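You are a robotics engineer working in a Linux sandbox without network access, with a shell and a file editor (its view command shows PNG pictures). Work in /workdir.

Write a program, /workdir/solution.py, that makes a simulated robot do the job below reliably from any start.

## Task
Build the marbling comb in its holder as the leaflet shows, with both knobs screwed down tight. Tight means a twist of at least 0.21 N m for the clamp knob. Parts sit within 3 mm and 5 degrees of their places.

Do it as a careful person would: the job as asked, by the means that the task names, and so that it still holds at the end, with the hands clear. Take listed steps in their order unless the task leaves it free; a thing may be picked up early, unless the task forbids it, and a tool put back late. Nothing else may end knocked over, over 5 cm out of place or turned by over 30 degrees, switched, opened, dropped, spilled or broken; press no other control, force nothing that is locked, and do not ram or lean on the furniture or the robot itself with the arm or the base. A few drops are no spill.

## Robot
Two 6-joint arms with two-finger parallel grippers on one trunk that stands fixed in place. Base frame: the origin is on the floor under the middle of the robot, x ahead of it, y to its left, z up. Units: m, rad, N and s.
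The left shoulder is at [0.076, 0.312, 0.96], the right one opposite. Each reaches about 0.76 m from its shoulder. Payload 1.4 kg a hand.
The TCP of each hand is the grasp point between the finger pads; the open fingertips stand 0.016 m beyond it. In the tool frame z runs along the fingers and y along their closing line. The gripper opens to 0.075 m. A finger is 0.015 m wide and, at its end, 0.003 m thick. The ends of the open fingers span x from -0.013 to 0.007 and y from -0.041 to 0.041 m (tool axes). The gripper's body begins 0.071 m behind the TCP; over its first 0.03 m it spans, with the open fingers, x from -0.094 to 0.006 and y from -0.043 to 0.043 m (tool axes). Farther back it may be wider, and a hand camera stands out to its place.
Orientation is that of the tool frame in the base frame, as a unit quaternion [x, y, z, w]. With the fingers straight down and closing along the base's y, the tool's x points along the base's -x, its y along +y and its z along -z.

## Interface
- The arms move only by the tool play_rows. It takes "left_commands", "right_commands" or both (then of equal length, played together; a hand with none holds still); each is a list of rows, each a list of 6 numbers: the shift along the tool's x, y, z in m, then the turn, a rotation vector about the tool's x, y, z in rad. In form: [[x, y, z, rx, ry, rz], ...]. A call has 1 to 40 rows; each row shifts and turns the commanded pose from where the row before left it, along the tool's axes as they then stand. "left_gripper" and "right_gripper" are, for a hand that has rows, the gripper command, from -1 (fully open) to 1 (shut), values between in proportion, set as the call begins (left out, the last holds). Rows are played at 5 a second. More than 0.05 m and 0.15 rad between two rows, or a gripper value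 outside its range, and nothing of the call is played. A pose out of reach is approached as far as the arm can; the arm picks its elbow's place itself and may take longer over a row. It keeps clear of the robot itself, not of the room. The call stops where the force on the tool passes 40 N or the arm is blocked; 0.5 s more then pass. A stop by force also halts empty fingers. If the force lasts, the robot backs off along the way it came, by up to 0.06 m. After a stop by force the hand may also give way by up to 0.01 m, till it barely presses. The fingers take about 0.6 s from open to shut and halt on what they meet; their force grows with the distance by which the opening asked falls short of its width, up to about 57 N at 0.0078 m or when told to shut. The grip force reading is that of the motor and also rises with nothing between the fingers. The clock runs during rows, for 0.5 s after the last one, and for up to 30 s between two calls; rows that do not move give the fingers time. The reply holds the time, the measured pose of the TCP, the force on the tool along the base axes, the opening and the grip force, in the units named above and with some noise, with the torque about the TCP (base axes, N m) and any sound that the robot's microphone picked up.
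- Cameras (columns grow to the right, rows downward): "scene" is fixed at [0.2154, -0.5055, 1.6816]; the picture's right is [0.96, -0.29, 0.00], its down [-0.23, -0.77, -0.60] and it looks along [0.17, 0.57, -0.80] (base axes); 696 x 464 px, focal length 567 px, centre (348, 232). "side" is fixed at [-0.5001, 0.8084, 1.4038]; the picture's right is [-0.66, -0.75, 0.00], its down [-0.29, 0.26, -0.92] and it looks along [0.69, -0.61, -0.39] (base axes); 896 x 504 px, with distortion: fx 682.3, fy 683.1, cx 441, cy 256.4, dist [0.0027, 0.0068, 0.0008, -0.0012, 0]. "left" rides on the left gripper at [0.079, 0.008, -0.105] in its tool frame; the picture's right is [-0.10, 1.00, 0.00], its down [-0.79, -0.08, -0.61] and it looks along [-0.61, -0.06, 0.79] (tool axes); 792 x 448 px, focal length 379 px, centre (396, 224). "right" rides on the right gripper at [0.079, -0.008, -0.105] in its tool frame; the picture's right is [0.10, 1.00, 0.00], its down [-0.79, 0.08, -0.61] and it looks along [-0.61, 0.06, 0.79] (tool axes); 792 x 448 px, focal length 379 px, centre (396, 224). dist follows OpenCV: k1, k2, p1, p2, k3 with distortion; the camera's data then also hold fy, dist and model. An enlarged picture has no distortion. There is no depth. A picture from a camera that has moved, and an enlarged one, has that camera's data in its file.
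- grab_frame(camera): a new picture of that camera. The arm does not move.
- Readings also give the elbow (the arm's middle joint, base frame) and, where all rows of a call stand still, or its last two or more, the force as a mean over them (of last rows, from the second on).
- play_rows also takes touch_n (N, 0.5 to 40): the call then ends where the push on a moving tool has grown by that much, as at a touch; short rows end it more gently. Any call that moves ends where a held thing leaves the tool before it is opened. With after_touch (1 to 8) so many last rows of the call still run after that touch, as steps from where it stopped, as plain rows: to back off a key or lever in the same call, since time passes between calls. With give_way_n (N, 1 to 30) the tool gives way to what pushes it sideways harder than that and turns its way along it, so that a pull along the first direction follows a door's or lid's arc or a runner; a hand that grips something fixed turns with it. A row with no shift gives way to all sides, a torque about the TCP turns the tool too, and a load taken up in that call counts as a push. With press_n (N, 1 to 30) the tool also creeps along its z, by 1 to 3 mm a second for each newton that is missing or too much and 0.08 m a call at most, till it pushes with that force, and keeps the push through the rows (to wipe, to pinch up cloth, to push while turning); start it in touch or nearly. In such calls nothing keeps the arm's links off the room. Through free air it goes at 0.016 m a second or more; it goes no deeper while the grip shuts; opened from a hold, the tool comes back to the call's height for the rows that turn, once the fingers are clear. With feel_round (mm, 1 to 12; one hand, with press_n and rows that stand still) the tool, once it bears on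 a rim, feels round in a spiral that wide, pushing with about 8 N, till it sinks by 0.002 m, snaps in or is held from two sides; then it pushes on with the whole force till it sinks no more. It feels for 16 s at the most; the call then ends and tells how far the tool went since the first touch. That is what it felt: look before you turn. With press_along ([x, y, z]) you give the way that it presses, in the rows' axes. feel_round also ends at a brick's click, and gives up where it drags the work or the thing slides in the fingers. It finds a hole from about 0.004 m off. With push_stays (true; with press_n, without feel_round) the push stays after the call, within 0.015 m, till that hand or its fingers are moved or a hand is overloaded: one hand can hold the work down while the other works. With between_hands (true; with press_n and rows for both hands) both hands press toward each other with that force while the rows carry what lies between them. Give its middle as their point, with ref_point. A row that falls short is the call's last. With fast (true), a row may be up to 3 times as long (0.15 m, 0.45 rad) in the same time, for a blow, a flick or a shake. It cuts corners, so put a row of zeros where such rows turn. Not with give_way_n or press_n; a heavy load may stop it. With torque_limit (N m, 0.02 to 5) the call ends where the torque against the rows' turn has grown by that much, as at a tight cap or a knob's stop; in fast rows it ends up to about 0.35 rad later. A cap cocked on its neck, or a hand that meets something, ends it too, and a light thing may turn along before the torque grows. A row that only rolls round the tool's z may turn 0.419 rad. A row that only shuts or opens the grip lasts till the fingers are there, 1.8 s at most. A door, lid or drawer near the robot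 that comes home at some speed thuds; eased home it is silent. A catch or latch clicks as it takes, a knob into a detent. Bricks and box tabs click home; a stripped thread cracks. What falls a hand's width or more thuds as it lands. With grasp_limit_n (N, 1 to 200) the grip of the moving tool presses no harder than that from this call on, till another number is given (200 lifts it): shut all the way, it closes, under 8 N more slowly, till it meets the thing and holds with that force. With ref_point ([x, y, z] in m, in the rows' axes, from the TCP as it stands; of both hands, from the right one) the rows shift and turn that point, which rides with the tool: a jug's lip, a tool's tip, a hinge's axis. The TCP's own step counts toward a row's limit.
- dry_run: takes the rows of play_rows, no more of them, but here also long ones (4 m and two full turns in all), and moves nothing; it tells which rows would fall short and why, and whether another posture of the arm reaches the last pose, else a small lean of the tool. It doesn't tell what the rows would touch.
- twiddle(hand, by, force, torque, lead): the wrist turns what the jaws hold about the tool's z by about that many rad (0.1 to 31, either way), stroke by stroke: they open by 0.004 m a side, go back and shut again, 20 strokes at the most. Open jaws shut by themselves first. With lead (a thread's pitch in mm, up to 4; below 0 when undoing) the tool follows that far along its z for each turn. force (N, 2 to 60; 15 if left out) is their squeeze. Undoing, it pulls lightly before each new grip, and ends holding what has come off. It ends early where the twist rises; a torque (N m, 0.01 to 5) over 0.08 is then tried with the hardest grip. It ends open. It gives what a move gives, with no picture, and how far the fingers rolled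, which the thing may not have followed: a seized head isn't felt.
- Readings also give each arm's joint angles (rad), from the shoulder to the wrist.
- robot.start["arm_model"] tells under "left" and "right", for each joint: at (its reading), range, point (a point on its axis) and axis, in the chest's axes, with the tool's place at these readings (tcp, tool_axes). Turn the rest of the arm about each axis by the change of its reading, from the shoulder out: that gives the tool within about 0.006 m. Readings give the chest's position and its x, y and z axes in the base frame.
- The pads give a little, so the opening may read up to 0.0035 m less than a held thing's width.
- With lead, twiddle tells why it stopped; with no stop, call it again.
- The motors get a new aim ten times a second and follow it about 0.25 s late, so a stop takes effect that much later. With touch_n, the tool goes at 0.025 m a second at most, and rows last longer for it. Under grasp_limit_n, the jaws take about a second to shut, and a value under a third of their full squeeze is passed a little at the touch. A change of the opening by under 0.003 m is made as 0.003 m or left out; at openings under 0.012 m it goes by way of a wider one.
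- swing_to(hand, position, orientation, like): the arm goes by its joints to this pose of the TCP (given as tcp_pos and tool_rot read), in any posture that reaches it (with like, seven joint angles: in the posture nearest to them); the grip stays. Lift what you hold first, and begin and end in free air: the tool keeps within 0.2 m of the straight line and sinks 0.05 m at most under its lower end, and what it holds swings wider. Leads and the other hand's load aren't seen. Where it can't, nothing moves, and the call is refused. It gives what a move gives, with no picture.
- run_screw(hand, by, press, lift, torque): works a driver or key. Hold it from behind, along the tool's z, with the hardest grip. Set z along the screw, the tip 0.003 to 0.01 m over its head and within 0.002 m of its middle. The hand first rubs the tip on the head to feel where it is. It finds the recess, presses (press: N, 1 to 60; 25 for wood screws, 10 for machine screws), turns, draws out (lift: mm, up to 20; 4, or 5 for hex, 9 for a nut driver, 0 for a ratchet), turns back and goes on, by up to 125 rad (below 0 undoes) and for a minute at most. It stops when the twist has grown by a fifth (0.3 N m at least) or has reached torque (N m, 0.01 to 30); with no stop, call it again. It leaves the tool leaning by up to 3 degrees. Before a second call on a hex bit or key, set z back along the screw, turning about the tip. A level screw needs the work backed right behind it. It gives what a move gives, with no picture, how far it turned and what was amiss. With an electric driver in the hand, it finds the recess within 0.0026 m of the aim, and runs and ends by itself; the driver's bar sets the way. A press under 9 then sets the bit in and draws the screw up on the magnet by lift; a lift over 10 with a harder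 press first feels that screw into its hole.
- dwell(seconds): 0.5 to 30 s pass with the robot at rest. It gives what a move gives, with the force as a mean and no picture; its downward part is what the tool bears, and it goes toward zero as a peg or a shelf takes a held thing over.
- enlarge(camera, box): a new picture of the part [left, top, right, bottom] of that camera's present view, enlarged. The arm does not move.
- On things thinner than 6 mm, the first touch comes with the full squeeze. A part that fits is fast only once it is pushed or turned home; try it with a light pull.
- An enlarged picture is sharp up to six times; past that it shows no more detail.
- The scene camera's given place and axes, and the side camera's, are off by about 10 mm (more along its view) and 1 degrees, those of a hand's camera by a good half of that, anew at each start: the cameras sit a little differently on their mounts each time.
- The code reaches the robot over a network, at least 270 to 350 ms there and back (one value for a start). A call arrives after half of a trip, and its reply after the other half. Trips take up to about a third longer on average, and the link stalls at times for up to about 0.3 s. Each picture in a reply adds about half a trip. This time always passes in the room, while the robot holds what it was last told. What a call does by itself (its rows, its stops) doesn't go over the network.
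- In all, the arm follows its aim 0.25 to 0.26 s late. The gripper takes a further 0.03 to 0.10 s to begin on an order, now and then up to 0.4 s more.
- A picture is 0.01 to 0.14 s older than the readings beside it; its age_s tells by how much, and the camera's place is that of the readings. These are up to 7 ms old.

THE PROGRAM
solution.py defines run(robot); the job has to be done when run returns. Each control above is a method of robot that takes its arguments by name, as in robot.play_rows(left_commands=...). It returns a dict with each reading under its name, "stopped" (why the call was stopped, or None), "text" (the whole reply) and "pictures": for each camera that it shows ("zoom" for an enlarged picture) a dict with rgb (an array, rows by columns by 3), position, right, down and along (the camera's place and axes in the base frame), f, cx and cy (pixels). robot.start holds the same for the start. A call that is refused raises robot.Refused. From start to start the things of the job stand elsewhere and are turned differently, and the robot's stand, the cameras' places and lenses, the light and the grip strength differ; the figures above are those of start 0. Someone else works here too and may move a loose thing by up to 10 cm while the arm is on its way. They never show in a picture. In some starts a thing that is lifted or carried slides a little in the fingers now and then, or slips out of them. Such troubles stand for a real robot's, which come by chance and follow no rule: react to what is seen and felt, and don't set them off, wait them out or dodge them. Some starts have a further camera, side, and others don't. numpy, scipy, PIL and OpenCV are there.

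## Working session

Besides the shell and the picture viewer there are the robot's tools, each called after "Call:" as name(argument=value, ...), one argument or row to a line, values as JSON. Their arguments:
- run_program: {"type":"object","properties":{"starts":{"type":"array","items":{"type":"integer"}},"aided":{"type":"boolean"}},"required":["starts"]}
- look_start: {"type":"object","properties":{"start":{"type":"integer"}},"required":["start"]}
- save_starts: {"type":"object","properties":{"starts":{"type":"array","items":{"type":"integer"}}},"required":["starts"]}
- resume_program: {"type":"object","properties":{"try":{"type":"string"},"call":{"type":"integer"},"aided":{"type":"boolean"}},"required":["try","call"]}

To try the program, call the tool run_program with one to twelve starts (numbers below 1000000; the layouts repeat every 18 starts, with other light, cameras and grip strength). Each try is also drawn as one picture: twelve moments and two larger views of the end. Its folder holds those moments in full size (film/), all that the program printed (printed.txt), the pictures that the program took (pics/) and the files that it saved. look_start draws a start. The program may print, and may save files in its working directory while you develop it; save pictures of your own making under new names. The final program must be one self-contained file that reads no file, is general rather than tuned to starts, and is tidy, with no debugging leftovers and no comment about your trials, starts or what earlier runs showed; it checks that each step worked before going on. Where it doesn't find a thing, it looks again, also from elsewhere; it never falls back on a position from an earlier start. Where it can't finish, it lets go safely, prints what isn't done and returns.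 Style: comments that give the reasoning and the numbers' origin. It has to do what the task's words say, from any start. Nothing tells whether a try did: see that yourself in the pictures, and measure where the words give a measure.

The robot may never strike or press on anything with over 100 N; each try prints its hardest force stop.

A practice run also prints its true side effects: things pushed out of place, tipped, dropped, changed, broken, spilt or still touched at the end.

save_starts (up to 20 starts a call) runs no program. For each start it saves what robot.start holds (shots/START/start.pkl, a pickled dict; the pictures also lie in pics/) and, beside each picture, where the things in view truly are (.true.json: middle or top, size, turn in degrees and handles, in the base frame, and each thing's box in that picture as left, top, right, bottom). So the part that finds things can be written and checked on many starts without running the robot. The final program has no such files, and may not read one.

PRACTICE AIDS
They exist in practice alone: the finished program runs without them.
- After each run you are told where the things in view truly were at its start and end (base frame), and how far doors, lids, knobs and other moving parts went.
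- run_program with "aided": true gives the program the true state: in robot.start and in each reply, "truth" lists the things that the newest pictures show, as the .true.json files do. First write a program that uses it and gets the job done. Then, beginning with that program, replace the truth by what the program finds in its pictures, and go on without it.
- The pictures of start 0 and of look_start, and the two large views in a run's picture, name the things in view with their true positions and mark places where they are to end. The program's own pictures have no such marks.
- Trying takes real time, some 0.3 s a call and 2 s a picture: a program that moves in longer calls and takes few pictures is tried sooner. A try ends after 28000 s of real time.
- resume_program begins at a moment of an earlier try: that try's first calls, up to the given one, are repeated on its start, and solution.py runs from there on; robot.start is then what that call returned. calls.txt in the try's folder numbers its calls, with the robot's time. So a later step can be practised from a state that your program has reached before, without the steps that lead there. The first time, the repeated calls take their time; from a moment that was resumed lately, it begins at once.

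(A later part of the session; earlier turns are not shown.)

```bash
cd /workdir; cat src/05_dev.py; cat src/25_parts.py; cat src/30_arm.py
```

```text
import pickle as _pickle, time as _time, os as _os  # DEV
import numpy as _np  # DEV
_np.set_printoptions(precision=4, suppress=True, linewidth=200)  # DEV
_LOG = None  # DEV
_VIEWS = []  # DEV
_ONLINE = [False]  # DEV
def note(*a):  # DEV
    global _LOG  # DEV
    if not _ONLINE[0]: return print(*a) if _os.environ.get('V') else None  # DEV
    _LOG = _LOG or open('log.txt', 'w')  # DEV
    print(*a, file=_LOG, flush=True)  # DEV
def keep_view(v, mount):  # DEV
    _VIEWS.append(dict(side=v.side, angles=v.angles, opening=v.opening, p=v.pose.p, R=v.pose.R, white=v.white, mount=(mount.p, mount.R)))  # DEV
    v.number = len(_VIEWS) - 1; note('view', v.number)  # DEV
    if _ONLINE[0]: _pickle.dump(_VIEWS, open('views.pkl', 'wb'))  # DEV
def dump_views(name, views, **more):  # DEV
    _pickle.dump(dict(views=[dict(side=v.side, p=v.pose.p, R=v.pose.R, f=v.f, c=v.centre, white=v.white, covered=_np.packbits(v.covered), rgb=(v.rgb // 255).astype("u1")) for v in views], **more), open(name, 'wb'))  # DEV
UNITS = _np.r_[[1e-3] * 3, [_np.pi / 180] * 3]  # DEV
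_KEPT = []  # DEV
def keep(view, *things):  # DEV
    _KEPT.append((view.number, [(t.shape.name, t.pose.p, t.pose.R) for t in things]))  # DEV
    if _ONLINE[0]: _pickle.dump(_KEPT, open('kept.pkl', 'wb'))  # DEV
class Counting:  # DEV
    def __init__(s, robot): s.robot, s.start, s.Refused, s.calls = robot, robot.start, robot.Refused, 0  # DEV
    def __getattr__(s, name):  # DEV
        def call(**k):  # DEV
            s.calls += 1; s.last = getattr(s.robot, name)(**k); return s.last  # DEV
        return call  # DEV
def checkpoint(b, name):  # DEV
    P = lambda T: (_np.array(T.p), _np.array(T.R)); T = lambda t: t and (t.shape.name, P(t.pose))  # DEV
    calls = getattr(b.arms['left'].robot, 'calls', 0); note('CHECKPOINT', name, calls)  # DEV
    arms = {h: dict(offsets=a.offsets, white=a.white, width=a.width, picture_shift=a.picture_shift, mount=P(a.mount), aim=P(a.aim), load=T(a.load), lens={k: v for k, v in a.lens.items() if k != 'rgb'}) for h, a in b.arms.items()}  # DEV
    if _ONLINE[0]: _pickle.dump(dict(calls=calls, arms=arms, holder=P(b.holder.pose), loose=list(map(T, b.loose)), fitted=list(map(T, b.fitted)), leaflet=T(b.leaflet), at_work=[a.side for a in b.at_work]), open(f'state_{name}.pkl', 'wb'))  # DEV
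def restore(kind, robot, d):  # DEV
    S = {x.name: x for x in list(globals().values()) if isinstance(x, Shape)}; T = lambda t: t and Thing(S[t[0]], Pose(*t[1]))  # DEV
    robot.start = dict(robot.dwell(seconds=0.5), pictures={h: dict(a['lens'], rgb=_np.full((448, 792, 3), 128, _np.uint8)) for h, a in d['arms'].items()})  # DEV
    b = kind(robot); robot.calls += d['calls']  # DEV
    for h, a in d['arms'].items(): vars(b.arms[h]).update(a, mount=Pose(*a['mount']), aim=Pose(*a['aim']), load=T(a['load']), lens=robot.start['pictures'][h])  # DEV
    b.calibration.holder, b.loose, b.fitted, b.leaflet, b.at_work = Pose(*d['holder']), list(map(T, d['loose'])), list(map(T, d['fitted'])), T(d['leaflet']), {b.arms[h] for h in d['at_work']}  # DEV
    return b  # DEV
FIRST = [0]  # DEV
LIMIT = [4500]  # DEV


# ---------------------------------------------------------------- the kit
# Sizes are in mm, from fitting each part's outline to calibrated pictures.

# Tints are log(red/green), log(green/blue) and log(green), each relative to the neutral surfaces;
# the second triple is how far shading and reflections move them.
COLOURS = {
    "pale wood": ((0.18, 0.33, -0.1), (0.05, 0.07, 0.35)),
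    "wood": ((0.28, 0.38, -0.25), (0.08, 0.11, 0.4)),
    "dark wood": ((0.30, 0.22, -0.9), (0.09, 0.09, 0.4)),
    "neutral": ((0.0, 0.0, -0.1), (0.06, 0.07, 0.4)),
    "paper": ((0.01, 0.02, 0.4), (0.08, 0.1, 0.2)),
    "red": ((0.96, 0.02, -0.88), (0.24, 0.13, 0.7)),
    "blue": ((-0.47, -0.39, -0.45), (0.18, 0.12, 0.5)),
    "yellow": ((0.11, 1.05, -0.05), (0.09, 0.33, 0.5)),
    "black": ((0.0, -0.02, -1.2), (0.1, 0.12, 0.45)),
}


def ring(radius, z, count=12):
    return np.c_[polygon(radius, count), np.full(count, z)] * MM


def board(half_x, half_y, z=0):
    """Patches of a wooden rectangle: wood just within its rim and none just beyond."""
    def rim(x, y):
        return np.r_[grid((-x, x), np.arange(-y, y, 12), [z]), grid(np.arange(-x, x, 4), (-y, y), [z])] * MM
    return [("wood", rim(half_x - 6, half_y - 6)), ("not wood", rim(half_x + 12, half_y + 12))]


# The pin bar's frame: origin in the middle of its top, x away from the robot, y along the bar.
BAR_HEIGHT = 71 * MM
TABLE_FRONT, TABLE_SIDE = -0.288, 0.52  # the table's edges in this frame
TABLE_BACK = 0.2  # and how far back on it anything can be reached
STUD_Y, STUD_HEIGHT = 128, 38.7
STUD_TOPS = grid([0], (-STUD_Y, STUD_Y), [STUD_HEIGHT]) * MM
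THICK_HOLES = [(12.5, 34 * (k + 0.5), 0) for k in range(-3, 3)]
THIN_HOLES = [(-12.5, 34 * k, 0) for k in range(-3, 4)]
PEG_HOLES = [(0, 153 * s, 0) for s in (-1, 1)]
BAR = Shape("pin bar", [box((-25.1, 25.1), (-180.1, 180.1), (-12, 0))]
            + [Rod(2.9, (0, STUD_HEIGHT), (0, s * STUD_Y), rims=(False, False), step=2) for s in (-1, 1)]
            + [Hole(c, r) for holes, r in ((THICK_HOLES, 2.56), (THIN_HOLES, 1.64), (PEG_HOLES, 4.08)) for c in holes])
HOLDER = Shape("holder", BAR.solids + [box((-39.5, 39.5), (-199.6, 199.6), (-71, -64.8), 10)]
               + [box((-35.6, 35.6), (s * 166.7, s * 189.7), (-64.8, -2.4)) for s in (-1, 1)], [
    ("pale wood", grid((-20, 0, 20), np.linspace(-172, 172, 12), [0]) * MM),
    ("dark wood", np.r_[grid([-33], np.linspace(-190, 190, 14), [-65]), grid([-35], (-178, 178), (-50, -30, -10)),
                        grid((-20, 0, 20), (-185, 185), [-2])] * MM),
    ("neutral", np.r_[grid([-50], np.linspace(-190, 190, 12), [-71]), grid((-30, 0, 30), (-210, 210), [-2])] * MM)])

HEAD = 11  # the height of a pin's or peg's head; their origin is in the middle of the head, the tip below it


def headed(name, colour, head, shaft, blunt, length, point=5):
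    """A pin or peg from the radii of its head, shaft and very tip, its length and the length of its point."""
    top, tip = HEAD / 2, HEAD / 2 - length
    shape = Shape(name, [Rod(head, (-top, top - 0.8), step=0.6),
                         Rod((head, head - 0.8), (top - 0.8, top), rims=(False, True), step=0.6),
                         Rod(shaft, (tip + point, -top), rims=(False, False)),
                         Rod((blunt, shaft), (tip, tip + point), rims=(True, False), step=0.3)],
                  [(colour, np.r_[ring(head - 2.5, 3, 6), ring(head - 2.5, -3, 6)]),
                   ("not " + colour, np.r_[ring(head + 6, 0, 10), grid([0], [0], (-top - 9, top + 9)) * MM])])
    shape.colour, shape.head, shape.tip = colour, head * MM, tip * MM * UP
    return shape


THICK = headed("thick pin", "red", 6, 2.48, 0.6, 61)
THIN = headed("thin pin", "blue", 6, 1.5, 0.6, 61)
PEG = headed("guide peg", "yellow", 8, 4, 0.9, 43)
PEG.patches += [("wood", grid([0], [0], np.linspace(-30, -14, 5)) * MM), ("not wood", grid([0], (-11, 11), (-28, -16)) * MM)]

# A knob's origin is in the middle of its octagonal grip, under which sits a round boss.
KNOB = Shape("knob", [Prism(polygon(14.78 * MM, 8), -6 * MM, 6 * MM, MM), Hole((0, 0, 6), 3.28),
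                      Rod(8, (-12, -6), rims=(True, False))],
             [("black", np.r_[ring(11, 4), ring(6, 0, 6)]), ("not black", ring(27, 0))])
KNOB.tip = -12 * MM * UP

GIRTH = {THICK: 7 * MM, THIN: 7 * MM, PEG: 9 * MM, KNOB: 16 * MM}  # how near a lying part's origin comes to a wall

# The origin of the strips and of a pin block is in the middle of their top face. The clamp bar's edges are
# rounded, so that it looks a little smaller than the fingers find it.
CORK_THICKNESS, CLAMP_THICKNESS, HANDLE_WIDTH, HANDLE_HEIGHT, STRIP_END = 4, 12, 18, 28, 168
STRIP_HOLES = [Hole((0, s * STUD_Y, 0), 3.6) for s in (-1, 1)]
STRIP_PATCHES = board(22, STRIP_END) + [("not wood", np.array([hole.centre for hole in STRIP_HOLES])),
                                        ("wood", np.vstack([hole.centre + ring(6.5, 0, 6) for hole in STRIP_HOLES]))]
CORK = Shape("cork strip", [box((-22, 22), (-STRIP_END, STRIP_END), (-CORK_THICKNESS, 0), 1.2)] + STRIP_HOLES, STRIP_PATCHES)
CLAMP = Shape("clamp bar", [box((-21.8, 21.8), (-167.7, 167.7), (-11.4, 0), 1.5), box((-8.4, 8.4), (-73.6, 73.6), (0, 27), 4)]
              + STRIP_HOLES, STRIP_PATCHES)
STRIP = Shape("strip", CORK.solids, STRIP_PATCHES[:2])  # either of them, seen from afar
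THICKNESS = {CORK: CORK_THICKNESS * MM, CLAMP: CLAMP_THICKNESS * MM}
BLOCK = Shape("pin block", [box((-36, 36), (-76, 76), (-26, 0), 4)], board(36, 76))
RACK_HEIGHT = 12
RACK = Shape("rack", [box((-63.5, 63.5), (s * 95, s * 107), (0, RACK_HEIGHT), 3) for s in (-1, 1)]
             + [box((-8, 8), (-95, 95), (0, 3), 4)])

# The leaflet's frame lies in its face, x across it and z up along it; it leans back from its foot.
LEAFLET_LEAN = 30 * DEG
LEAFLET = Shape("leaflet", [box((0, 1.5), (-210, 210), (0, 330), 8)],
                [("paper", np.r_[grid([0], (-205, 205), np.arange(10, 320, 20)), grid([0], np.arange(-200, 201, 20), (4, 14))] * MM),
                 ("not paper", np.r_[grid([0], (-222, 222), np.arange(10, 320, 20)), grid([-9], np.arange(-200, 201, 20), [-8])] * MM)])
LEAFLET.skin = grid([0], np.linspace(-210, 210, 36), np.linspace(0, 330, 28)) * MM  # no fingertip comes near it

# A counter 0.9 m high stands just off the table's near left corner; in the pin bar's frame, with 15 mm to spare.
COUNTER = Shape("counter", [box((-600, -255), (520, 760), (-71, 105))])
COUNTER.skin = COUNTER.skin[np.unique((COUNTER.skin / (10 * MM)).round(), axis=0, return_index=True)[1]]

KIT = {CORK: 1, CLAMP: 1, BLOCK: 2, THICK: 6, THIN: 7, PEG: 2, KNOB: 2}

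# ---------------------------------------------------------------- the arms
# Link sizes and joint ranges are those of robot.start["arm_model"]. The six angles used here are:
# bearing, lean of the upper arm, bend of the elbow, bend of the wrist, side swing and roll.

UPPER_ARM, FOREARM, WRIST_LINK = 0.264, 0.25224, 0.074
WRIST_TO_TCP = np.array([0.044, 0, 0.1663])
JOINT_LOW = np.array([-2.0, -1.5, 0.46, -1.27, -1.48, -2.02])  # the elbow is kept off its stretched, singular end
JOINT_HIGH = np.array([2.0, 2.0, 2.3, 1.74, 1.48, 2.02])  # and from folding the hand into the arm's own base


def arm_base(side):
    return np.array([0.06, 0.3 * SIDE[side], 0.96])


def link_ends(side, q):
    """The elbow, the forearm's end and the wrist's middle at joint angles q."""
    leans = np.cumsum(q[..., 1:4], -1)
    out, up = (np.cumsum(trig(leans) * [UPPER_ARM, FOREARM, WRIST_LINK], -1) for trig in (np.sin, np.cos))
    return arm_base(side) + np.stack([(out + 0.02) * np.cos(q[..., :1]), (out + 0.02) * np.sin(q[..., :1]), up], -1)


def forward(side, q):
    """The tool's pose at joint angles q."""
    R = about(2, q[..., 0]) @ about(1, q[..., 1:4].sum(-1)) @ about(0, -q[..., 4]) @ about(2, q[..., 5])
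    return Pose(link_ends(side, q)[..., 2, :] + R @ WRIST_TO_TCP, R)


def inverse(side, pose):
    """The joint angles for a tool pose; out of reach the elbow's bend comes out negative."""
    wrist = pose.p - pose.R @ WRIST_TO_TCP - arm_base(side)
    R = about(2, -bearing(wrist)) @ pose.R
    last = np.arctan2(R[..., 0, 2], R[..., 2, 2]) % (2 * np.pi)
    out = norm(wrist[..., :2]) - 0.02 - WRIST_LINK * np.sin(last)
    up = wrist[..., 2] - WRIST_LINK * np.cos(last)
    cosine = (out ** 2 + up ** 2 - UPPER_ARM ** 2 - FOREARM ** 2) / (2 * UPPER_ARM * FOREARM)
    bend = np.arccos(np.clip(cosine, -1, 1))
    lean = np.arctan2(out, up) - np.arctan2(FOREARM * np.sin(bend), UPPER_ARM + FOREARM * np.cos(bend))
    return np.stack([bearing(wrist), lean, bend + np.minimum(1 - cosine, 0), last - lean - bend,
                     np.arcsin(np.clip(R[..., 1, 2], -1, 1)), np.arctan2(R[..., 1, 0], R[..., 1, 1])], -1)


def nominal_mount(side):
    """The hand camera in the tool frame, as the robot gives it."""
    s = SIDE[side]
    axes = np.array([[-0.0975 * s, 0.9952, 0], [-0.7872, -0.0772 * s, -0.6119], [-0.609, -0.0596 * s, 0.791]])
    return Pose([0.0792, 0.0078 * s, -0.1047], turn(turn_vector(axes.T)))


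# A finger's outline as its own camera sees it, in mm, with y counted outward from the pad.
FINGER_OUTLINE = np.array([(-41.5, 0.6, -31.4), (-6.2, -0.4, 13.8), (6.2, -0.2, 15.3), (8.0, 1.8, 13.6),
                           (8.3, 6.4, -13.5), (9.1, 21.2, -51.3)])
# Slices through a finger: z, far x, near x and thickness.
FINGER_SLICES = np.array([(15.5, -6, 5, 2), (12, -8, 8, 2.5), (4, -14, 8, 4), (-14, -28, 8.5, 6.5), (-34, -47, 9, 14),
                          (-50, -74, 9, 22), (-51, -94, 9, 23), (-68, -94, 9, 23)])
CAMERA_RADIUS, CAMERA_BEHIND = 21, 9  # mm: a ball round the camera, its middle this far behind the lens


def on_finger(points, finger, opening):
    return points * MM * [1, finger, 1] + [0, finger * opening / 2, 0]


def finger_cover(view, mount, opening):
    """The pixels that the hand's own fingers and their rail cover."""
    corners = [[(x, y, z) for x, y in ((far, 0), (near, 0), (near, thick))] for z, far, near, thick in FINGER_SLICES]
    corners.append([(-94, 0, -90), (9, 0, -90), (9, 30, -90)])
    pieces = [on_finger(np.array(a + b), s, opening) for s in (-1, 1) for a, b in zip(corners, corners[1:])]
    pieces.append(grid([8], (-60, 60), (-57, -90)) * MM)
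    cover = np.zeros(view.covered.shape, np.uint8)
    for piece in pieces:
        pixels = view.project(view.pose @ mount.inv @ piece).clip(-9000, 9000)
        cv2.fillConvexPoly(cover, cv2.convexHull(pixels.round().astype(np.int32)), 1)
    return cv2.dilate(cover, np.ones((5, 5), np.uint8)) > 0


def hand_distance(points, opening, camera):
    """No more than the distance of points (tool frame) from the hand, whose sizes are in mm here."""
    x, y, z = np.moveaxis(points / MM, -1, 0)
    y = np.abs(y)
    far, near, thick = (np.interp(-z, -FINGER_SLICES[:, 0], FINGER_SLICES[:, k]) for k in (1, 2, 3))
    out = y - opening / 2 / MM
    parts = [(0.8 * (far - x), x - near, -out, 0.92 * (out - thick), z - 15.5, -71 - z),  # the fingers
             (-94 - x, x - 9, -out, out - 23, z + 51, -71 - z),  # their carriages
             (-94 - x, x - 9, y - 45, z + 68, -101 - z),  # their drive
             (np.hypot(x + 44, y) - 35, z + 101, -260 - z),  # the wrist
             (-x, x - 80, y - 18, z + 100, -140 - z),  # the camera's bracket
             (norm(points - camera) / MM - CAMERA_RADIUS,)]
    return functools.reduce(np.minimum, (functools.reduce(np.maximum, part) for part in parts)) * MM


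def hand_corners(openings):
    """For each opening, the points of the hand, camera aside, that can be its lowest."""
    slices = np.array([(x, s * y, z, s) for z, far, near, thick in FINGER_SLICES for x in (far, near) for y in (0, thick) for s in (-1, 1)])
    corners = np.vstack([slices, grid((-94, 9), (-45, 45), (-68, -101), [0])])
    return corners[:, :3] * MM + np.multiply.outer(openings / 2, np.outer(corners[:, 3], [0, 1, 0]))


# A hand as the other hand has to reckon with it: fingers, drive, wrist and camera.
HAND = Shape("hand", [box((-45, 9), (-40, 40), (-35, 16)), box((-94, 9), (-48, 48), (-101, -35)),
                      Rod(39, (-260, -101), (-44, 0)), box((9, 108), (-32, 32), (-140, -85))])
LINKS = [Shape("link", [Rod(50, (0, length / MM))]) for length in (UPPER_ARM, FOREARM, WRIST_LINK)]
for limb in [HAND] + LINKS:
    limb.skin = limb.skin[::5]


class Arm:
    """One arm. Poses are true poses in the base frame: the joints' offsets are put in and taken out here."""

    def __init__(self, robot, side):
        self.robot, self.side, self.base = robot, side, arm_base(side)
        self.offsets, self.mount, self.white = np.zeros(6), nominal_mount(side), None
        self.load, self.width = None, 0.0  # the thing held, in the tool frame, and the opening that it gave
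        self.lens = robot.start["pictures"][side]
        self.take(robot.start)
        self.aim, self.rests = self.read, 0  # the pose last commanded, as the motors would read it
        # The place given with a picture is about a millimetre off the motors' readings, by a steady shift.
        self.picture_shift = (View(self.lens).pose @ nominal_mount(side).inv).p - self.read.p

    def take(self, reply):
        self.reply = reply
        self.read = Pose(reply[self.side + "_tcp_pos"], Rotation.from_quat(reply[self.side + "_tool_rot"]).as_matrix())
        self.opening = reply[self.side + "_opening"]
        self.force = np.array(reply.get(self.side + "_mean force", reply[self.side + "_ft_force"]))
        self.torque = np.array(reply[self.side + "_torque"])

    @property
    def pose(self):
        return forward(self.side, inverse(self.side, self.read) + self.offsets)

    def held(self, pose=None):
        """The thing in the hand, where it is now or would be with the tool at a pose."""
        return self.load.at((pose or self.pose) @ self.load.pose)

    def body(self):
        """The arm's links and its hand, as things."""
        q = self.joints(self.pose)
        poses = Pose(np.vstack([self.base, link_ends(self.side, q)[:2]]), about(2, q[0]) @ about(1, np.cumsum(q[1:4])))
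        return [Thing(link, poses[k]) for k, link in enumerate(LINKS)] + [Thing(HAND, self.pose)]

    def check_load(self):
        if self.load and self.opening < max(self.width - 4 * MM, self.width / 2):
            name, self.load = self.load.shape.name, None
            raise Trouble(f"a {name} has slipped out of the fingers")

    def joints(self, pose):
        return inverse(self.side, pose) - self.offsets

    def leeway(self, pose):
        """How far, in rad, the nearest joint stays from its limit at a pose (negative: out of reach)."""
        q = self.joints(pose)
        return np.minimum(q - JOINT_LOW, JOINT_HIGH - q).min(-1)

    def play(self, aims, opening=None, hold=0, **options):
        """Plays one row for each aim; returns why it stopped early, if it did."""
        if _ONLINE[0] and self.reply["clock"] > LIMIT[0]: raise TimeoutError  # DEV
        aims = list(aims)
        aims += [aims[-1] if aims else self.aim] * hold
        if opening is not None:
            options[self.side + "_gripper"] = float(np.clip(1 - opening / 0.0375, -1, 1))
        for first in range(0, len(aims), 40):
            rows, before = [], self.aim
            for aim in aims[first:first + 40]:
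                step, self.aim = self.aim.inv @ aim, aim
                rows.append(np.r_[step.p, turn_vector(step.R)].tolist())
            try:
                self.take(self.robot.play_rows(**{self.side + "_commands": rows}, **options))
            except self.robot.Refused as refusal:
                self.aim = before
                raise Trouble(f"the robot refuses a move: {refusal}") from refusal
            lag = self.aim.minus(self.read)
            note("play", self.side, self.reply["clock"], len(rows), self.pose.p, (lag[:3] / MM).round(1), (lag[3:] / DEG).round(1), self.force, self.torque, self.opening, self.reply[self.side + "_grip_force"], self.reply["stopped"] or "", *[l for l in self.reply["text"].splitlines() if "sound" in l.lower() or "hear" in l.lower()])  # DEV
            if self.reply["stopped"] or norm(lag[:3]) > 0.02:
                note("STOP", self.reply["text"][:600])  # DEV
                if not self.reply["stopped"] and norm(self.force) > 8:  # the aim still holds and makes the arm press
                    self.line(self.read)
                    return "it has met something"
                self.aim, self.rests = self.read, 0  # the robot has dropped its old aim
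                return self.reply["stopped"] or "fell short"
        return None

    def find_aim(self):
        """After a stop the aim is only roughly known. At rest in free air it lies at the tool, give or take 2 mm."""
        if norm(self.force) < 8:
            self.rests += 1
            change = self.read.minus(self.aim) / min(self.rests, 5)
            self.aim = self.aim.turned(change[3:], self.aim.p) + change[:3]

    def swing(self, *poses, pace=1.0, **options):
        """Goes through poses on straight lines in joint space, which stay within the joints' ranges."""
        q, aims = inverse(self.side, self.aim), []
        for pose in poses:
            goal = self.joints(pose)
            fine = forward(self.side, np.linspace(q, goal, 21))
            steps = np.abs(fine[1:].minus(fine[:-1]))
            rows = 20 * max(norm(steps[:, :3]).max() / 0.046, norm(steps[:, 3:]).max() / 0.14) / pace
            aims += list(forward(self.side, np.linspace(q, goal, int(rows) + 2)[1:]))
            q = goal
        return self.play(aims, **options)

    def command(self, pose):
        """What the motors read when the tool is truly at a pose."""
        return forward(self.side, self.joints(pose))

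    def line(self, aim, pace=1.0, **options):
        """Moves the aim on a straight line."""
        start, change = self.aim, aim.minus(self.aim)
        rows = int(max(norm(change[:3]) / 0.046, norm(change[3:]) / 0.14) / pace) + 1
        steps = np.linspace(0, 1, rows + 1)[1:, None] * change
        return self.play(start.turned(steps[:, 3:], start.p) + steps[:, :3], **options)

    def shift(self, change, **options):
        """Moves the tool by a vector, keeping the strain with which the soft joints now follow their aim."""
        return self.line(self.aim_for(self.pose + change), **options)

    def rise(self, height, **options):
        """Lifts the tool by a height, or as far as the arm reaches."""
        for step in np.linspace(height, 0, 5, endpoint=False):
            if self.leeway(self.pose + step * UP) > min(0, self.leeway(self.pose)) - 0.1:
                return self.shift(step * UP, **options)
        return None

    def aim_for(self, pose):
        """The aim that takes the tool to a pose if each joint trails its aim as it does now."""
        trail = inverse(self.side, self.aim) - inverse(self.side, self.read)
        return forward(self.side, self.joints(pose) + trail)

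    def settle(self, goal, point=(0, 0, 0), within=(0.6 * MM, 1.2 * MM), tries=6, **options):
        """Corrects the aim till a point of the tool is where the goal pose has it, `within` (level, in height)."""
        for attempt in range(tries + 1):
            error = self.pose @ point - goal @ point
            note("settle", (error / MM).round(1), (self.pose.minus(goal)[3:] / DEG).round(1))  # DEV
            if norm(error[:2]) < within[0] and abs(error[2]) < within[1]:
                return True
            aim = self.aim_for(goal)
            blocked = norm(self.force) > 12 or (norm(aim.p - self.read.p) > 14 * MM and attempt > 0)  # beyond the joints' friction
            if attempt == tries or blocked or self.line(aim, hold=2, **options):
                return False

    def foresee(self, opening=None):
        """A view that only tells where points would show in a picture taken now."""
        view = View(self.lens, self.pose @ self.mount, self.white)
        view.covered = finger_cover(view, self.mount, self.opening if opening is None else opening)
        return view

    def look(self, at=None, width=None):
        """A picture from the hand's camera; enlarged to `width` metres round the point `at`, if given."""
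        if at is None:
            picture = self.robot.grab_frame(camera=self.side)["pictures"][self.side]
        else:
            whole = self.foresee()
            half = np.array([1, 0.565]) * np.clip(whole.f * width / 2 / norm(at - whole.pose.p), 66, 390)
            middle = np.clip(whole.project(at), half, whole.size - half)
            box_ = np.r_[middle - half, middle + half].tolist()
            picture = self.robot.enlarge(camera=self.side, box=box_)["pictures"]["zoom"]
        view = View(picture, white=None if at is None else self.white)
        read = view.pose @ nominal_mount(self.side).inv + -self.picture_shift
        note("look", self.side, (read.minus(self.read)[:3] / MM).round(2), (read.minus(self.read)[3:] / DEG).round(2))  # DEV
        self.read = read  # the arm creeps on for a second after a move, and this reading is the newer one
        view.side, view.angles, view.opening = self.side, inverse(self.side, read), self.opening
        self.place(view)
        keep_view(view, self.mount)  # DEV
        return view

    def place(self, view):
        """Gives a view its camera's pose by the present calibration."""
        view.pose = forward(self.side, view.angles + self.offsets) @ self.mount
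        view.covered = finger_cover(view, self.mount, view.opening)

    def find_mount(self, views):
        """Finds where the camera truly sits from the open fingers' outline, dark against what lies behind."""
        wires = [Wire(on_finger(FINGER_OUTLINE, s, self.opening)[::s], 1.5 * MM) for s in (-1, 1)]
        fingers = Thing(Shape("fingers", wires), Pose())
        for view in views:
            view.pose, view.covered = nominal_mount(self.side), np.zeros_like(view.covered)
        points, tangents = (v[::3] for v in outline(views[0], fingers))
        along = unit(views[0].project(points + 1e-4 * tangents) - views[0].project(points))
        outward = 3 * np.c_[along[:, 1], -along[:, 0]]

        def contrast(shifts):
            pixels = views[0].project(points + shifts[:, None])
            steps = [view.brightness(pixels + outward) - view.brightness(pixels - outward) for view in views]
            return np.clip(steps, -0.3, 0.3).mean((0, 2))

        shift, _ = anneal(contrast, [15 * MM] * 3, 1000)
        fit = track(views, fingers.at(Pose(shift)), [5 * MM] * 3 + [0.2 * DEG] * 3, (4, 3, 2))
        if fit.share > 0.85:
            self.mount = fit.pose.inv @ nominal_mount(self.side)
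        for view in views:
            self.place(view)
        note("mount", self.side, fit.share, (self.mount.minus(nominal_mount(self.side)) / [MM, MM, MM, DEG, DEG, DEG]).round(2))  # DEV
        return fit.share > 0.85


class Calibration:
    """The holder's pose and both arms' offsets, fitted to all pictures of the holder so far.

    The motors' readings are degrees off, but by offsets that stay put: with them the tool is known to
    under a millimetre. The unknowns are the holder (x, y, z, yaw) and, for each arm, six joint offsets
    and a small shift of the camera and turn round the TCP, of which the fingers' outline tells little.
    """

    USUAL = np.r_[0.6, 0, 0.811, 0, np.zeros(24)]
    SPREAD = np.r_[0.045, 0.045, 0.004, 0.04, np.tile([0.03, 0.012, 0.012, 0.05, 0.04, 0.04] + [0.0002] * 3 + [0.005] * 3, 2)]
    NOISE = np.diag([0.6 * MM] * 3 + [0.12 * DEG] * 3) ** 2  # what the joints' play leaves unexplained

    def __init__(self, arms):
        self.arms, self.x, self.covariance = arms, self.USUAL.copy(), np.diag(self.SPREAD ** 2)
        self.mounts, self.sightings = {}, {side: [] for side in arms}
        self.holder = level(self.x[:3])

    def unknowns(self, side, x):
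        own = x[4:16] if side == "left" else x[16:]
        return own[:6], self.mounts[side].turned(own[9:], np.zeros(3)) + own[6:9]

    def add(self, view, fit):
        """Takes in one sighting of the holder, tracked round the camera's place."""
        whiten = np.linalg.cholesky(np.linalg.inv(4 * np.linalg.inv(fit.information) + self.NOISE)).T
        camera, sightings = fit.pose.inv @ view.pose, self.sightings[view.side]
        sightings.append((view.angles, camera.p, camera.R, whiten))
        del sightings[8:-30]  # the first, widely spread ones and the latest
        stacks = {side: [np.array(v) for v in zip(*seen)] for side, seen in self.sightings.items() if seen}

        def residuals(x):
            parts = [(x - self.USUAL) / self.SPREAD]
            for side, (angles, p, R, whiten) in stacks.items():
                offsets, mount = self.unknowns(side, x)
                error = (level(x[:3], x[3]) @ Pose(p, R)).minus(forward(side, angles + offsets) @ mount)
                parts.append((whiten @ error[..., None]).ravel())
            return np.concatenate(parts)

        self.x, self.covariance = gauss_newton(residuals, self.x, 4 if len(sightings) < 6 else 1)
        self.holder = level(self.x[:3], self.x[3])
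        for side in stacks:
            self.arms[side].offsets, self.arms[side].mount = self.unknowns(side, self.x)

    def doubt(self, view):
        """A root of the covariance with which the holder's pose round this view's camera is foreseen."""
        self.mounts.setdefault(view.side, self.arms[view.side].mount)

        def camera(x):
            offsets, mount = self.unknowns(view.side, x)
            seen = self.holder @ level(x[:3], x[3]).inv @ forward(view.side, view.angles + offsets) @ mount
            return seen.minus(view.pose)

        J = jacobian(camera, self.x)
        return np.linalg.cholesky(J @ self.covariance @ J.T + 4 * self.NOISE)

    def sight(self, view, tries=4):
        """Finds the empty holder in a view from an arm that is not yet well known, and learns from it."""
        for _ in range(tries):
            if self.sightings[view.side] and len(outline(view, Thing(HOLDER, self.holder))[0]) < 250:
                break
            fit = locate([view], Thing(HOLDER, self.holder), self.doubt(view), pivot=view.pose.p, tries=0)
            note("sight", view.side, 0, round(fit.share, 2), fit.count)  # DEV
            if fit.share > 0.86 and fit.count > 250:
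                self.add(view, fit)
                return True
        return False
```

```bash
cd /workdir; cat dev/ev.sh; cat dev/sv.py; grep -n -A14 "deep" runs/024_start97/log.txt | cut -c1-330 | tail -40
```

```text
#!/bin/bash
# ev.sh RUN START [from] [to]: events with the number of the last view
sed -n "/${3:-CHECKPOINT survey}/,/${4:-^END}/p" /workdir/runs/$1_start$2/log.txt | grep -E "^(STEP|TROUBLE|GIVEN|inspect|took|STROKE|raked|hover|view |ROOM|END|PLAN|seated|strip|${X:-zzz})" | grep -v "took knob 31" | sed -E 's/persist:[0-9]+\///' | tr -s ' ' | cut -c1-${W:-125} | awk '/^view /{v=$2; next} {print v": "$0}'
from common import *
import sys,time
from sol import *
def mkview(rgb,pose,f=379.3,cx=396,cy=224,white=None):
    return View(dict(rgb=rgb,f=f,cx=cx,cy=cy,right=[1,0,0],down=[0,1,0],along=[0,0,1],position=[0,0,0]),pose,white)
def survey(s):
    d=pickle.load(open(glob.glob(f'/workdir/runs/00[89]_start{s}/survey.pkl')[0],'rb')); V=[]
    for r in d['views']:
        v=mkview(r['rgb'],Pose(r['p'],r['R'])); v.covered=np.unpackbits(r['covered']).reshape(448,792)>0; v.side=r['side']; V.append(v)
    return level(d['x'][:3],d['x'][3]),V
def top(V,z,x0=0.25,x1=0.85,y0=-0.55,y1=0.55,res=0.002):
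    xs=np.arange(x1,x0,-res); ys=np.arange(y1,y0,-res); X=grid(xs,ys,[z]); C=[]; W=[]
    for v in V:
        uv=v.project(X); ok=v.shows(uv); c=v.sample('rgb',uv)/v.white*190; d=X-v.pose.p
        C.append(c); W.append(ok*(np.abs(d[:,2])/norm(d))**8/norm(d)**2)
    C=np.array(C); W=np.array(W); W=(W/(W.max(0)+1e-12))**6
    return np.clip((C*W[...,None]).sum(0)/(W.sum(0)[:,None]+1e-9),0,255).astype(np.uint8).reshape(len(xs),len(ys),3)
def dots(v,things,scale=1,others=(),im=None):
    im=cv2.resize(np.clip((v.rgb/65025.)**.75*255,0,255).astype(np.uint8),None,fx=scale,fy=scale,interpolation=cv2.INTER_CUBIC) if im is None else im
    for t in things:
        P,T=outline(v,t,others)
        for uv in v.project(t.pose@P): cv2.circle(im,tuple(int(round(x)) for x in ((uv+0.5)*scale-0.5)*8),5,(0,255,0),-1,cv2.LINE_AA,3)
    return im
def crop(v,things,X,w,size=(390,300)):
    k=size[0]/(v.f*w/norm(X-v.pose.p)); c=v.project(X); M=np.array([[k,0,size[0]/2-k*c[0]],[0,k,size[1]/2-k*c[1]]])
    im=cv2.warpAffine(np.clip((v.rgb/65025.)**.7*255,0,255).astype(np.uint8),M,size,flags=cv2.INTER_CUBIC)
    for t in things:
        P,T=outline(v,t)
        for uv in v.project(t.pose@P): cv2.circle(im,tuple(int(round(x)) for x in (M@np.r_[uv,1])*8),6,(0,255,0),-1,cv2.LINE_AA,3)
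    return im
def zooms(path):
    d=pickle.load(open(path,'rb')); V=[]
    for r in d['views']:
        v=mkview(r['rgb'],Pose(r['p'],r['R']),r['f'],*(r['c']+.5),white=r['white']); h,w=r['rgb'].shape[:2]; v.covered=np.unpackbits(r['covered'])[:h*w].reshape(h,w)>0; v.side=r['side']; V.append(v)
    return level(d['x'][:3],d['x'][3]),V
def shapefit(views,make,x0,sig,pose,spread,reaches=(10,6,4,3,3),others=(),free=0.0006):
    """make(x)->solids ; joint fit of shape, pose and a small per-view image shift"""
    x=np.array(x0,float); n=len(x); sig=np.array(sig,float); spread=np.array(spread,float); y=np.zeros(6); sh=np.zeros((len(views),2))
    def P(y): return pose.turned(y[3:],pose.p)+y[:3]
    for reach in reaches:
        th=Thing(Shape('',make(x)),P(y)); rows=[]
        for k,v in enumerate(views):
            eye=th.pose.inv@v.pose.p; sl=max(1,v.f/379/2.5)
            def pts(x): return [np.concatenate(c) for c in zip(*[e for s in make(x) for e in s.edges(eye)])]
            p,t=pts(x); W=th.pose@p; seen=v.shows(v.project(W),3)&~th.hides(v.pose.p,W,-0.3*MM)
            for o in others: seen&=~o.hides(v.pose.p,W)
            if seen.sum()<10: continue
            c0=v.centre.copy(); v.centre=c0+sh[k]
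            nrm,pl,st=find_edges(v,W[seen],t[seen]@th.pose.R.T,reach*sl); f0=(v.project(W[seen])*nrm).sum(1); J=np.zeros((seen.sum(),n+6+2*len(views)))
            for i in range(n):
                for e in (1e-4,-1e-4):
                    q=pts(x+e*np.eye(n)[i])[0]
                    if len(q)==len(p): J[:,i]=((v.project(th.pose@q[seen])*nrm).sum(1)-f0)/e; break
            for i in range(6): J[:,n+i]=((v.project(P(y+1e-6*np.eye(6)[i])@p[seen])*nrm).sum(1)-f0)/1e-6
            J[:,n+6+2*k:n+8+2*k]=nrm; v.centre=c0
            rows.append((J/sl,(pl-f0[:,None])/sl,st))
        J,G,S=map(np.concatenate,zip(*rows)); d=np.zeros(J.shape[1])
        s=np.r_[sig,spread,np.repeat([free*v.f/norm(v.pose.p-pose.p) for v in views],2)]; cur=np.r_[x-x0,y,sh.ravel()]
        for it in range(1,8):
            w_=max(.8,reach*.6**it); g=G-(J@d)[:,None]; W=np.minimum(S/12,1)/(1+(g/w_)**2)**2; pk=np.arange(len(g)),W.argmax(1)
            A=J.T*W[pk]/w_**2; d+=np.linalg.solve(A@J+np.diag(s**-2.),A@g[pk]-(cur+d)/s**2)
        x+=d[:n]; y+=d[n:n+6]; sh+=d[n+6:].reshape(-1,2)
    print('share',round(np.mean((np.abs(g[pk])<1.2)&(S[pk]>0)),2),'x',x.round(2),'p',P(y).p,'rot',(turn_vector(P(y).R)/DEG).round(1))
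    return Thing(Shape('',make(x)),P(y)),sh
def replay(run):
    """all hand views of a run, as recorded (pose by the calibration of that moment)"""
    recs=pickle.load(open(run+'/views.pkl','rb')); fs=[f for f in sorted(glob.glob(run+'/pics/*.png'),key=lambda f:int(f.split('/')[-1].split('_')[0])) if not f.split('/')[-1].startswith('000') and 'scene' not in f and 'side' not in f]
    assert len(fs)>=len(recs),(len(fs),len(recs))
    class L:
        def __len__(s): return len(recs)
        def __getitem__(s,i):
            r=recs[i]; v=View(load_pic(fs[i]),Pose(r['p'],r['R']),r['white']); v.side,v.angles,v.opening=r['side'],r['angles'],r['opening']
            v.mount=Pose(*r['mount']) if 'mount' in r else nominal_mount(v.side)
            v.covered=finger_cover(v,v.mount,v.opening); return v
    return L()
class _R: start=load_start(0)
def bench(layout):
    """a Bench as after the survey of that layout, and its views"""
    path=sorted(glob.glob(f'/workdir/runs/01[1-3]_start{layout+18}/survey.pkl'))[-1]; H,V=zooms(path); d=pickle.load(open(path,'rb'))
    b=Bench(_R); b.calibration.holder=H
    for h,(o,p,R,w) in d['arms'].items(): a=b.arms[h]; a.offsets,a.mount,a.white=o,Pose(p,R),w
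    b.x=d['x']; return b,V
LAYOUTS=[k for k in range(18) if glob.glob(f'/workdir/runs/01[1-3]_start{k+18}/survey.pkl')]
def work(layout):
    """a Work with the things found (cached), and the survey's views"""
    b,V=bench(layout); b.__class__=globals().get('Builder',Handler); S={x.name:x for x in (THICK,THIN,PEG,KNOB,CORK,CLAMP,BLOCK,RACK,LEAFLET)}
    T=[Thing(S[n],Pose(p,R)) for n,p,R in pickle.load(open(f'/workdir/v/things{layout}.pkl','rb'))]
    b.loose,b.leaflet=T[:-1],T[-1]; return b,V
SHAPES={x.name:x for x in list(globals().values()) if isinstance(x,Shape)}
def sheet(run,picks=None,n=3,out='/workdir/v/k.png',scale=.8,over=True):
    """the kept views of a run with their fitted things drawn in"""
    if not run.startswith('/'): run=glob.glob(f'/workdir/runs/{run.replace("_","_start")}')[0]
    K=pickle.load(open(run+'/kept.pkl','rb')); L=replay(run); ims=[]
    K=K if picks is None else K[picks] if isinstance(picks,slice) else [k for k in K if k[0] in picks]
    for i,ts in K:
        v=L[i]; T=[Thing(SHAPES[a],Pose(p,R)) for a,p,R in ts if a in SHAPES]
        im=dots(v,T if over else [],scale*792/v.size[0])[::-1,::-1].copy(); cv2.putText(im,str(i),(5,20),0,.7,(255,0,255),2); ims.append(im)
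    montage(ims,n,out); return [k[0] for k in K]
def kept(run,i):
    run=glob.glob(f'/workdir/runs/{run.replace("_","_start")}')[0]; K=pickle.load(open(run+'/kept.pkl','rb'))
    return replay(run)[i],[Thing(SHAPES[a],Pose(p,R)) for j,ts in K if j==i for a,p,R in ts]
class _Rob:
    Refused=RuntimeError; calls=0
    def __init__(s): s.start=load_start(0)
    def dwell(s,**k): return dict(load_start(0))
def state(run,name):
    """the Builder at a checkpoint of a run (arms read as in start 0), and all its views"""
    r=glob.glob(f'/workdir/runs/{run.replace("_","_start")}')[0]; b=restore(Builder,_Rob(),pickle.load(open(f'{r}/state_{name}.pkl','rb')))
    for a in b.arms.values(): a.read=a.aim
    return b,replay(r)
def plain(run,picks,n=3,scale=.55):
    L=replay(glob.glob(f'/workdir/runs/{run.replace("_","_start")}')[0]); ims=[]
    for i in picks:
        v=L[i]; im=dots(v,[],scale*792/v.size[0])[::-1,::-1].copy(); cv2.putText(im,str(i),(5,20),0,.7,(255,0,255),2); ims.append(im)
    montage(ims,n,'/workdir/v/k.png')
450:deep [[-0.1, 1.5, -17.5], [0.0, 1.5, -15.4]] [-1.8 -0.1  0.2]
451-play left 390.7 4 [0.5573 0.0217 0.8369] [-0.3 -0.9  0.5] [-0.1 -0.3  0.2] [ 0.79 -0.61 -1.08] [0.   0.03 0.03] 0.0129 0.1 
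452-play left 392.5 5 [0.5043 0.0143 0.8365] [-1.5 -2.6  0.7] [ 0.1 -0.2 -0.1] [ 0.6 -1.  -1.6] [0.01 0.01 0.02] 0.0129 0.1 
453-viewpoint left 1173 0.94
454-play left 398.1 22 [0.5243 0.0301 0.8896] [ 2.2 -0.5 -1.9] [-0.2  0.   0.1] [-1.43  0.92  0.03] [ 0.   -0.01  0.  ] 0.0 3.7 
455-look left [-0.2   0.53  0.29] [ 0.03 -0.07  0.06]
456-view 62
457-bar 0.91 257 [-0.9  1.   1.2] [-0.1  0.1  0.2] 0.95 247 [ 0. -0. -0.]
458-seated cork strip 0.99 268 0 [-0.   0.  -0.4 -0.1 -0.1 -0.1]
459-CHECKPOINT done15 200
460-STEP 16 clamp bar 398.1 70
461-viewpoint left 1953 0.57
462-play left 403.8 6 [0.3616 0.0291 0.8336] [1.1 0.6 1.1] [-0.1 -0.1 -0.1] [-0.23 -0.18  0.03] [0.   0.01 0.03] 0.0281 0.1 
463-look left [ 0.01 -0.12  0.07] [ 0.03 -0.12  0.07]
464-view 63
--
530:deep [[0.8, 0.6, -16.1], [-0.2, 0.6, -16.4]] [-1.1 -1.1  0.1]
531-play right 481.4 4 [ 0.5601 -0.0047  0.8623] [-1.   0.  -6.8] [-1.   0.9  0.5] [-0.81 -0.52  1.68] [0.05 0.06 0.  ] 0.0555 0.0 
532-play right 483.3 5 [ 0.5032 -0.0022  0.8535] [ 0.9 -0.1  0.1] [ 0.2 -0.3 -0.3] [ 0.5  0.  -0.5] [ 0.02  0.01 -0.02] 0.0559 0.0 
533-viewpoint left 1053 0.78
534-play right 489.3 23 [ 0.2818 -0.433   0.9809] [-1.8  3.  -0.9] [ 0.3  0.1 -0.1] [ 0.3  0.7 -0.7] [0.   0.01 0.01] 0.0559 0.0 
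535-play left 493.2 15 [0.5337 0.061  0.8973] [ 2.2 -1.7 -3.1] [-0.1  0.1  0.1] [-2.04  0.39  0.1 ] [0.01 0.   0.01] 0.0 21.0 
536-look left [-0.13  0.24  0.15] [ 0.01 -0.05  0.  ]
537-view 71
538-bar 0.39 66 [ 4.3 -2.3  5.8] [ 0.3  0.1 -0.3] 0.4 60 [ 0. -0.  0.]
539-seated clamp bar 0.58 219 0 [-1.7 -0.5 15.  -0.2 -2.7  0.1]
540-TROUBLE a clamp bar is not seen on the studs persist:2481/lay:2307
541-play left 496.9 3 [0.5338 0.061  0.8975] [ 2.1 -1.7 -3.3] [-0.1  0.1  0.1] [-0.33  0.15  0.03] [-0.03 -0.01  0.02] 0.01 0.1 
542-play left 498.8 5 [0.5369 0.0599 0.9472] [-0.7 -0.8  2. ] [-0.3 -0.1  0.1] [ 1.   0.8 -0.2] [-0.02  0.01  0.  ] 0.01 0.0 
543-viewpoint left 1078 0.8
544-play left 500.9 4 [0.545  0.0638 0.8991] [ 1.1 -0.7 -0.9] [0.1 0.  0.2] [-1.7   0.31 -0.13] [0.04 0.03 0.  ] 0.0 43.5 
```

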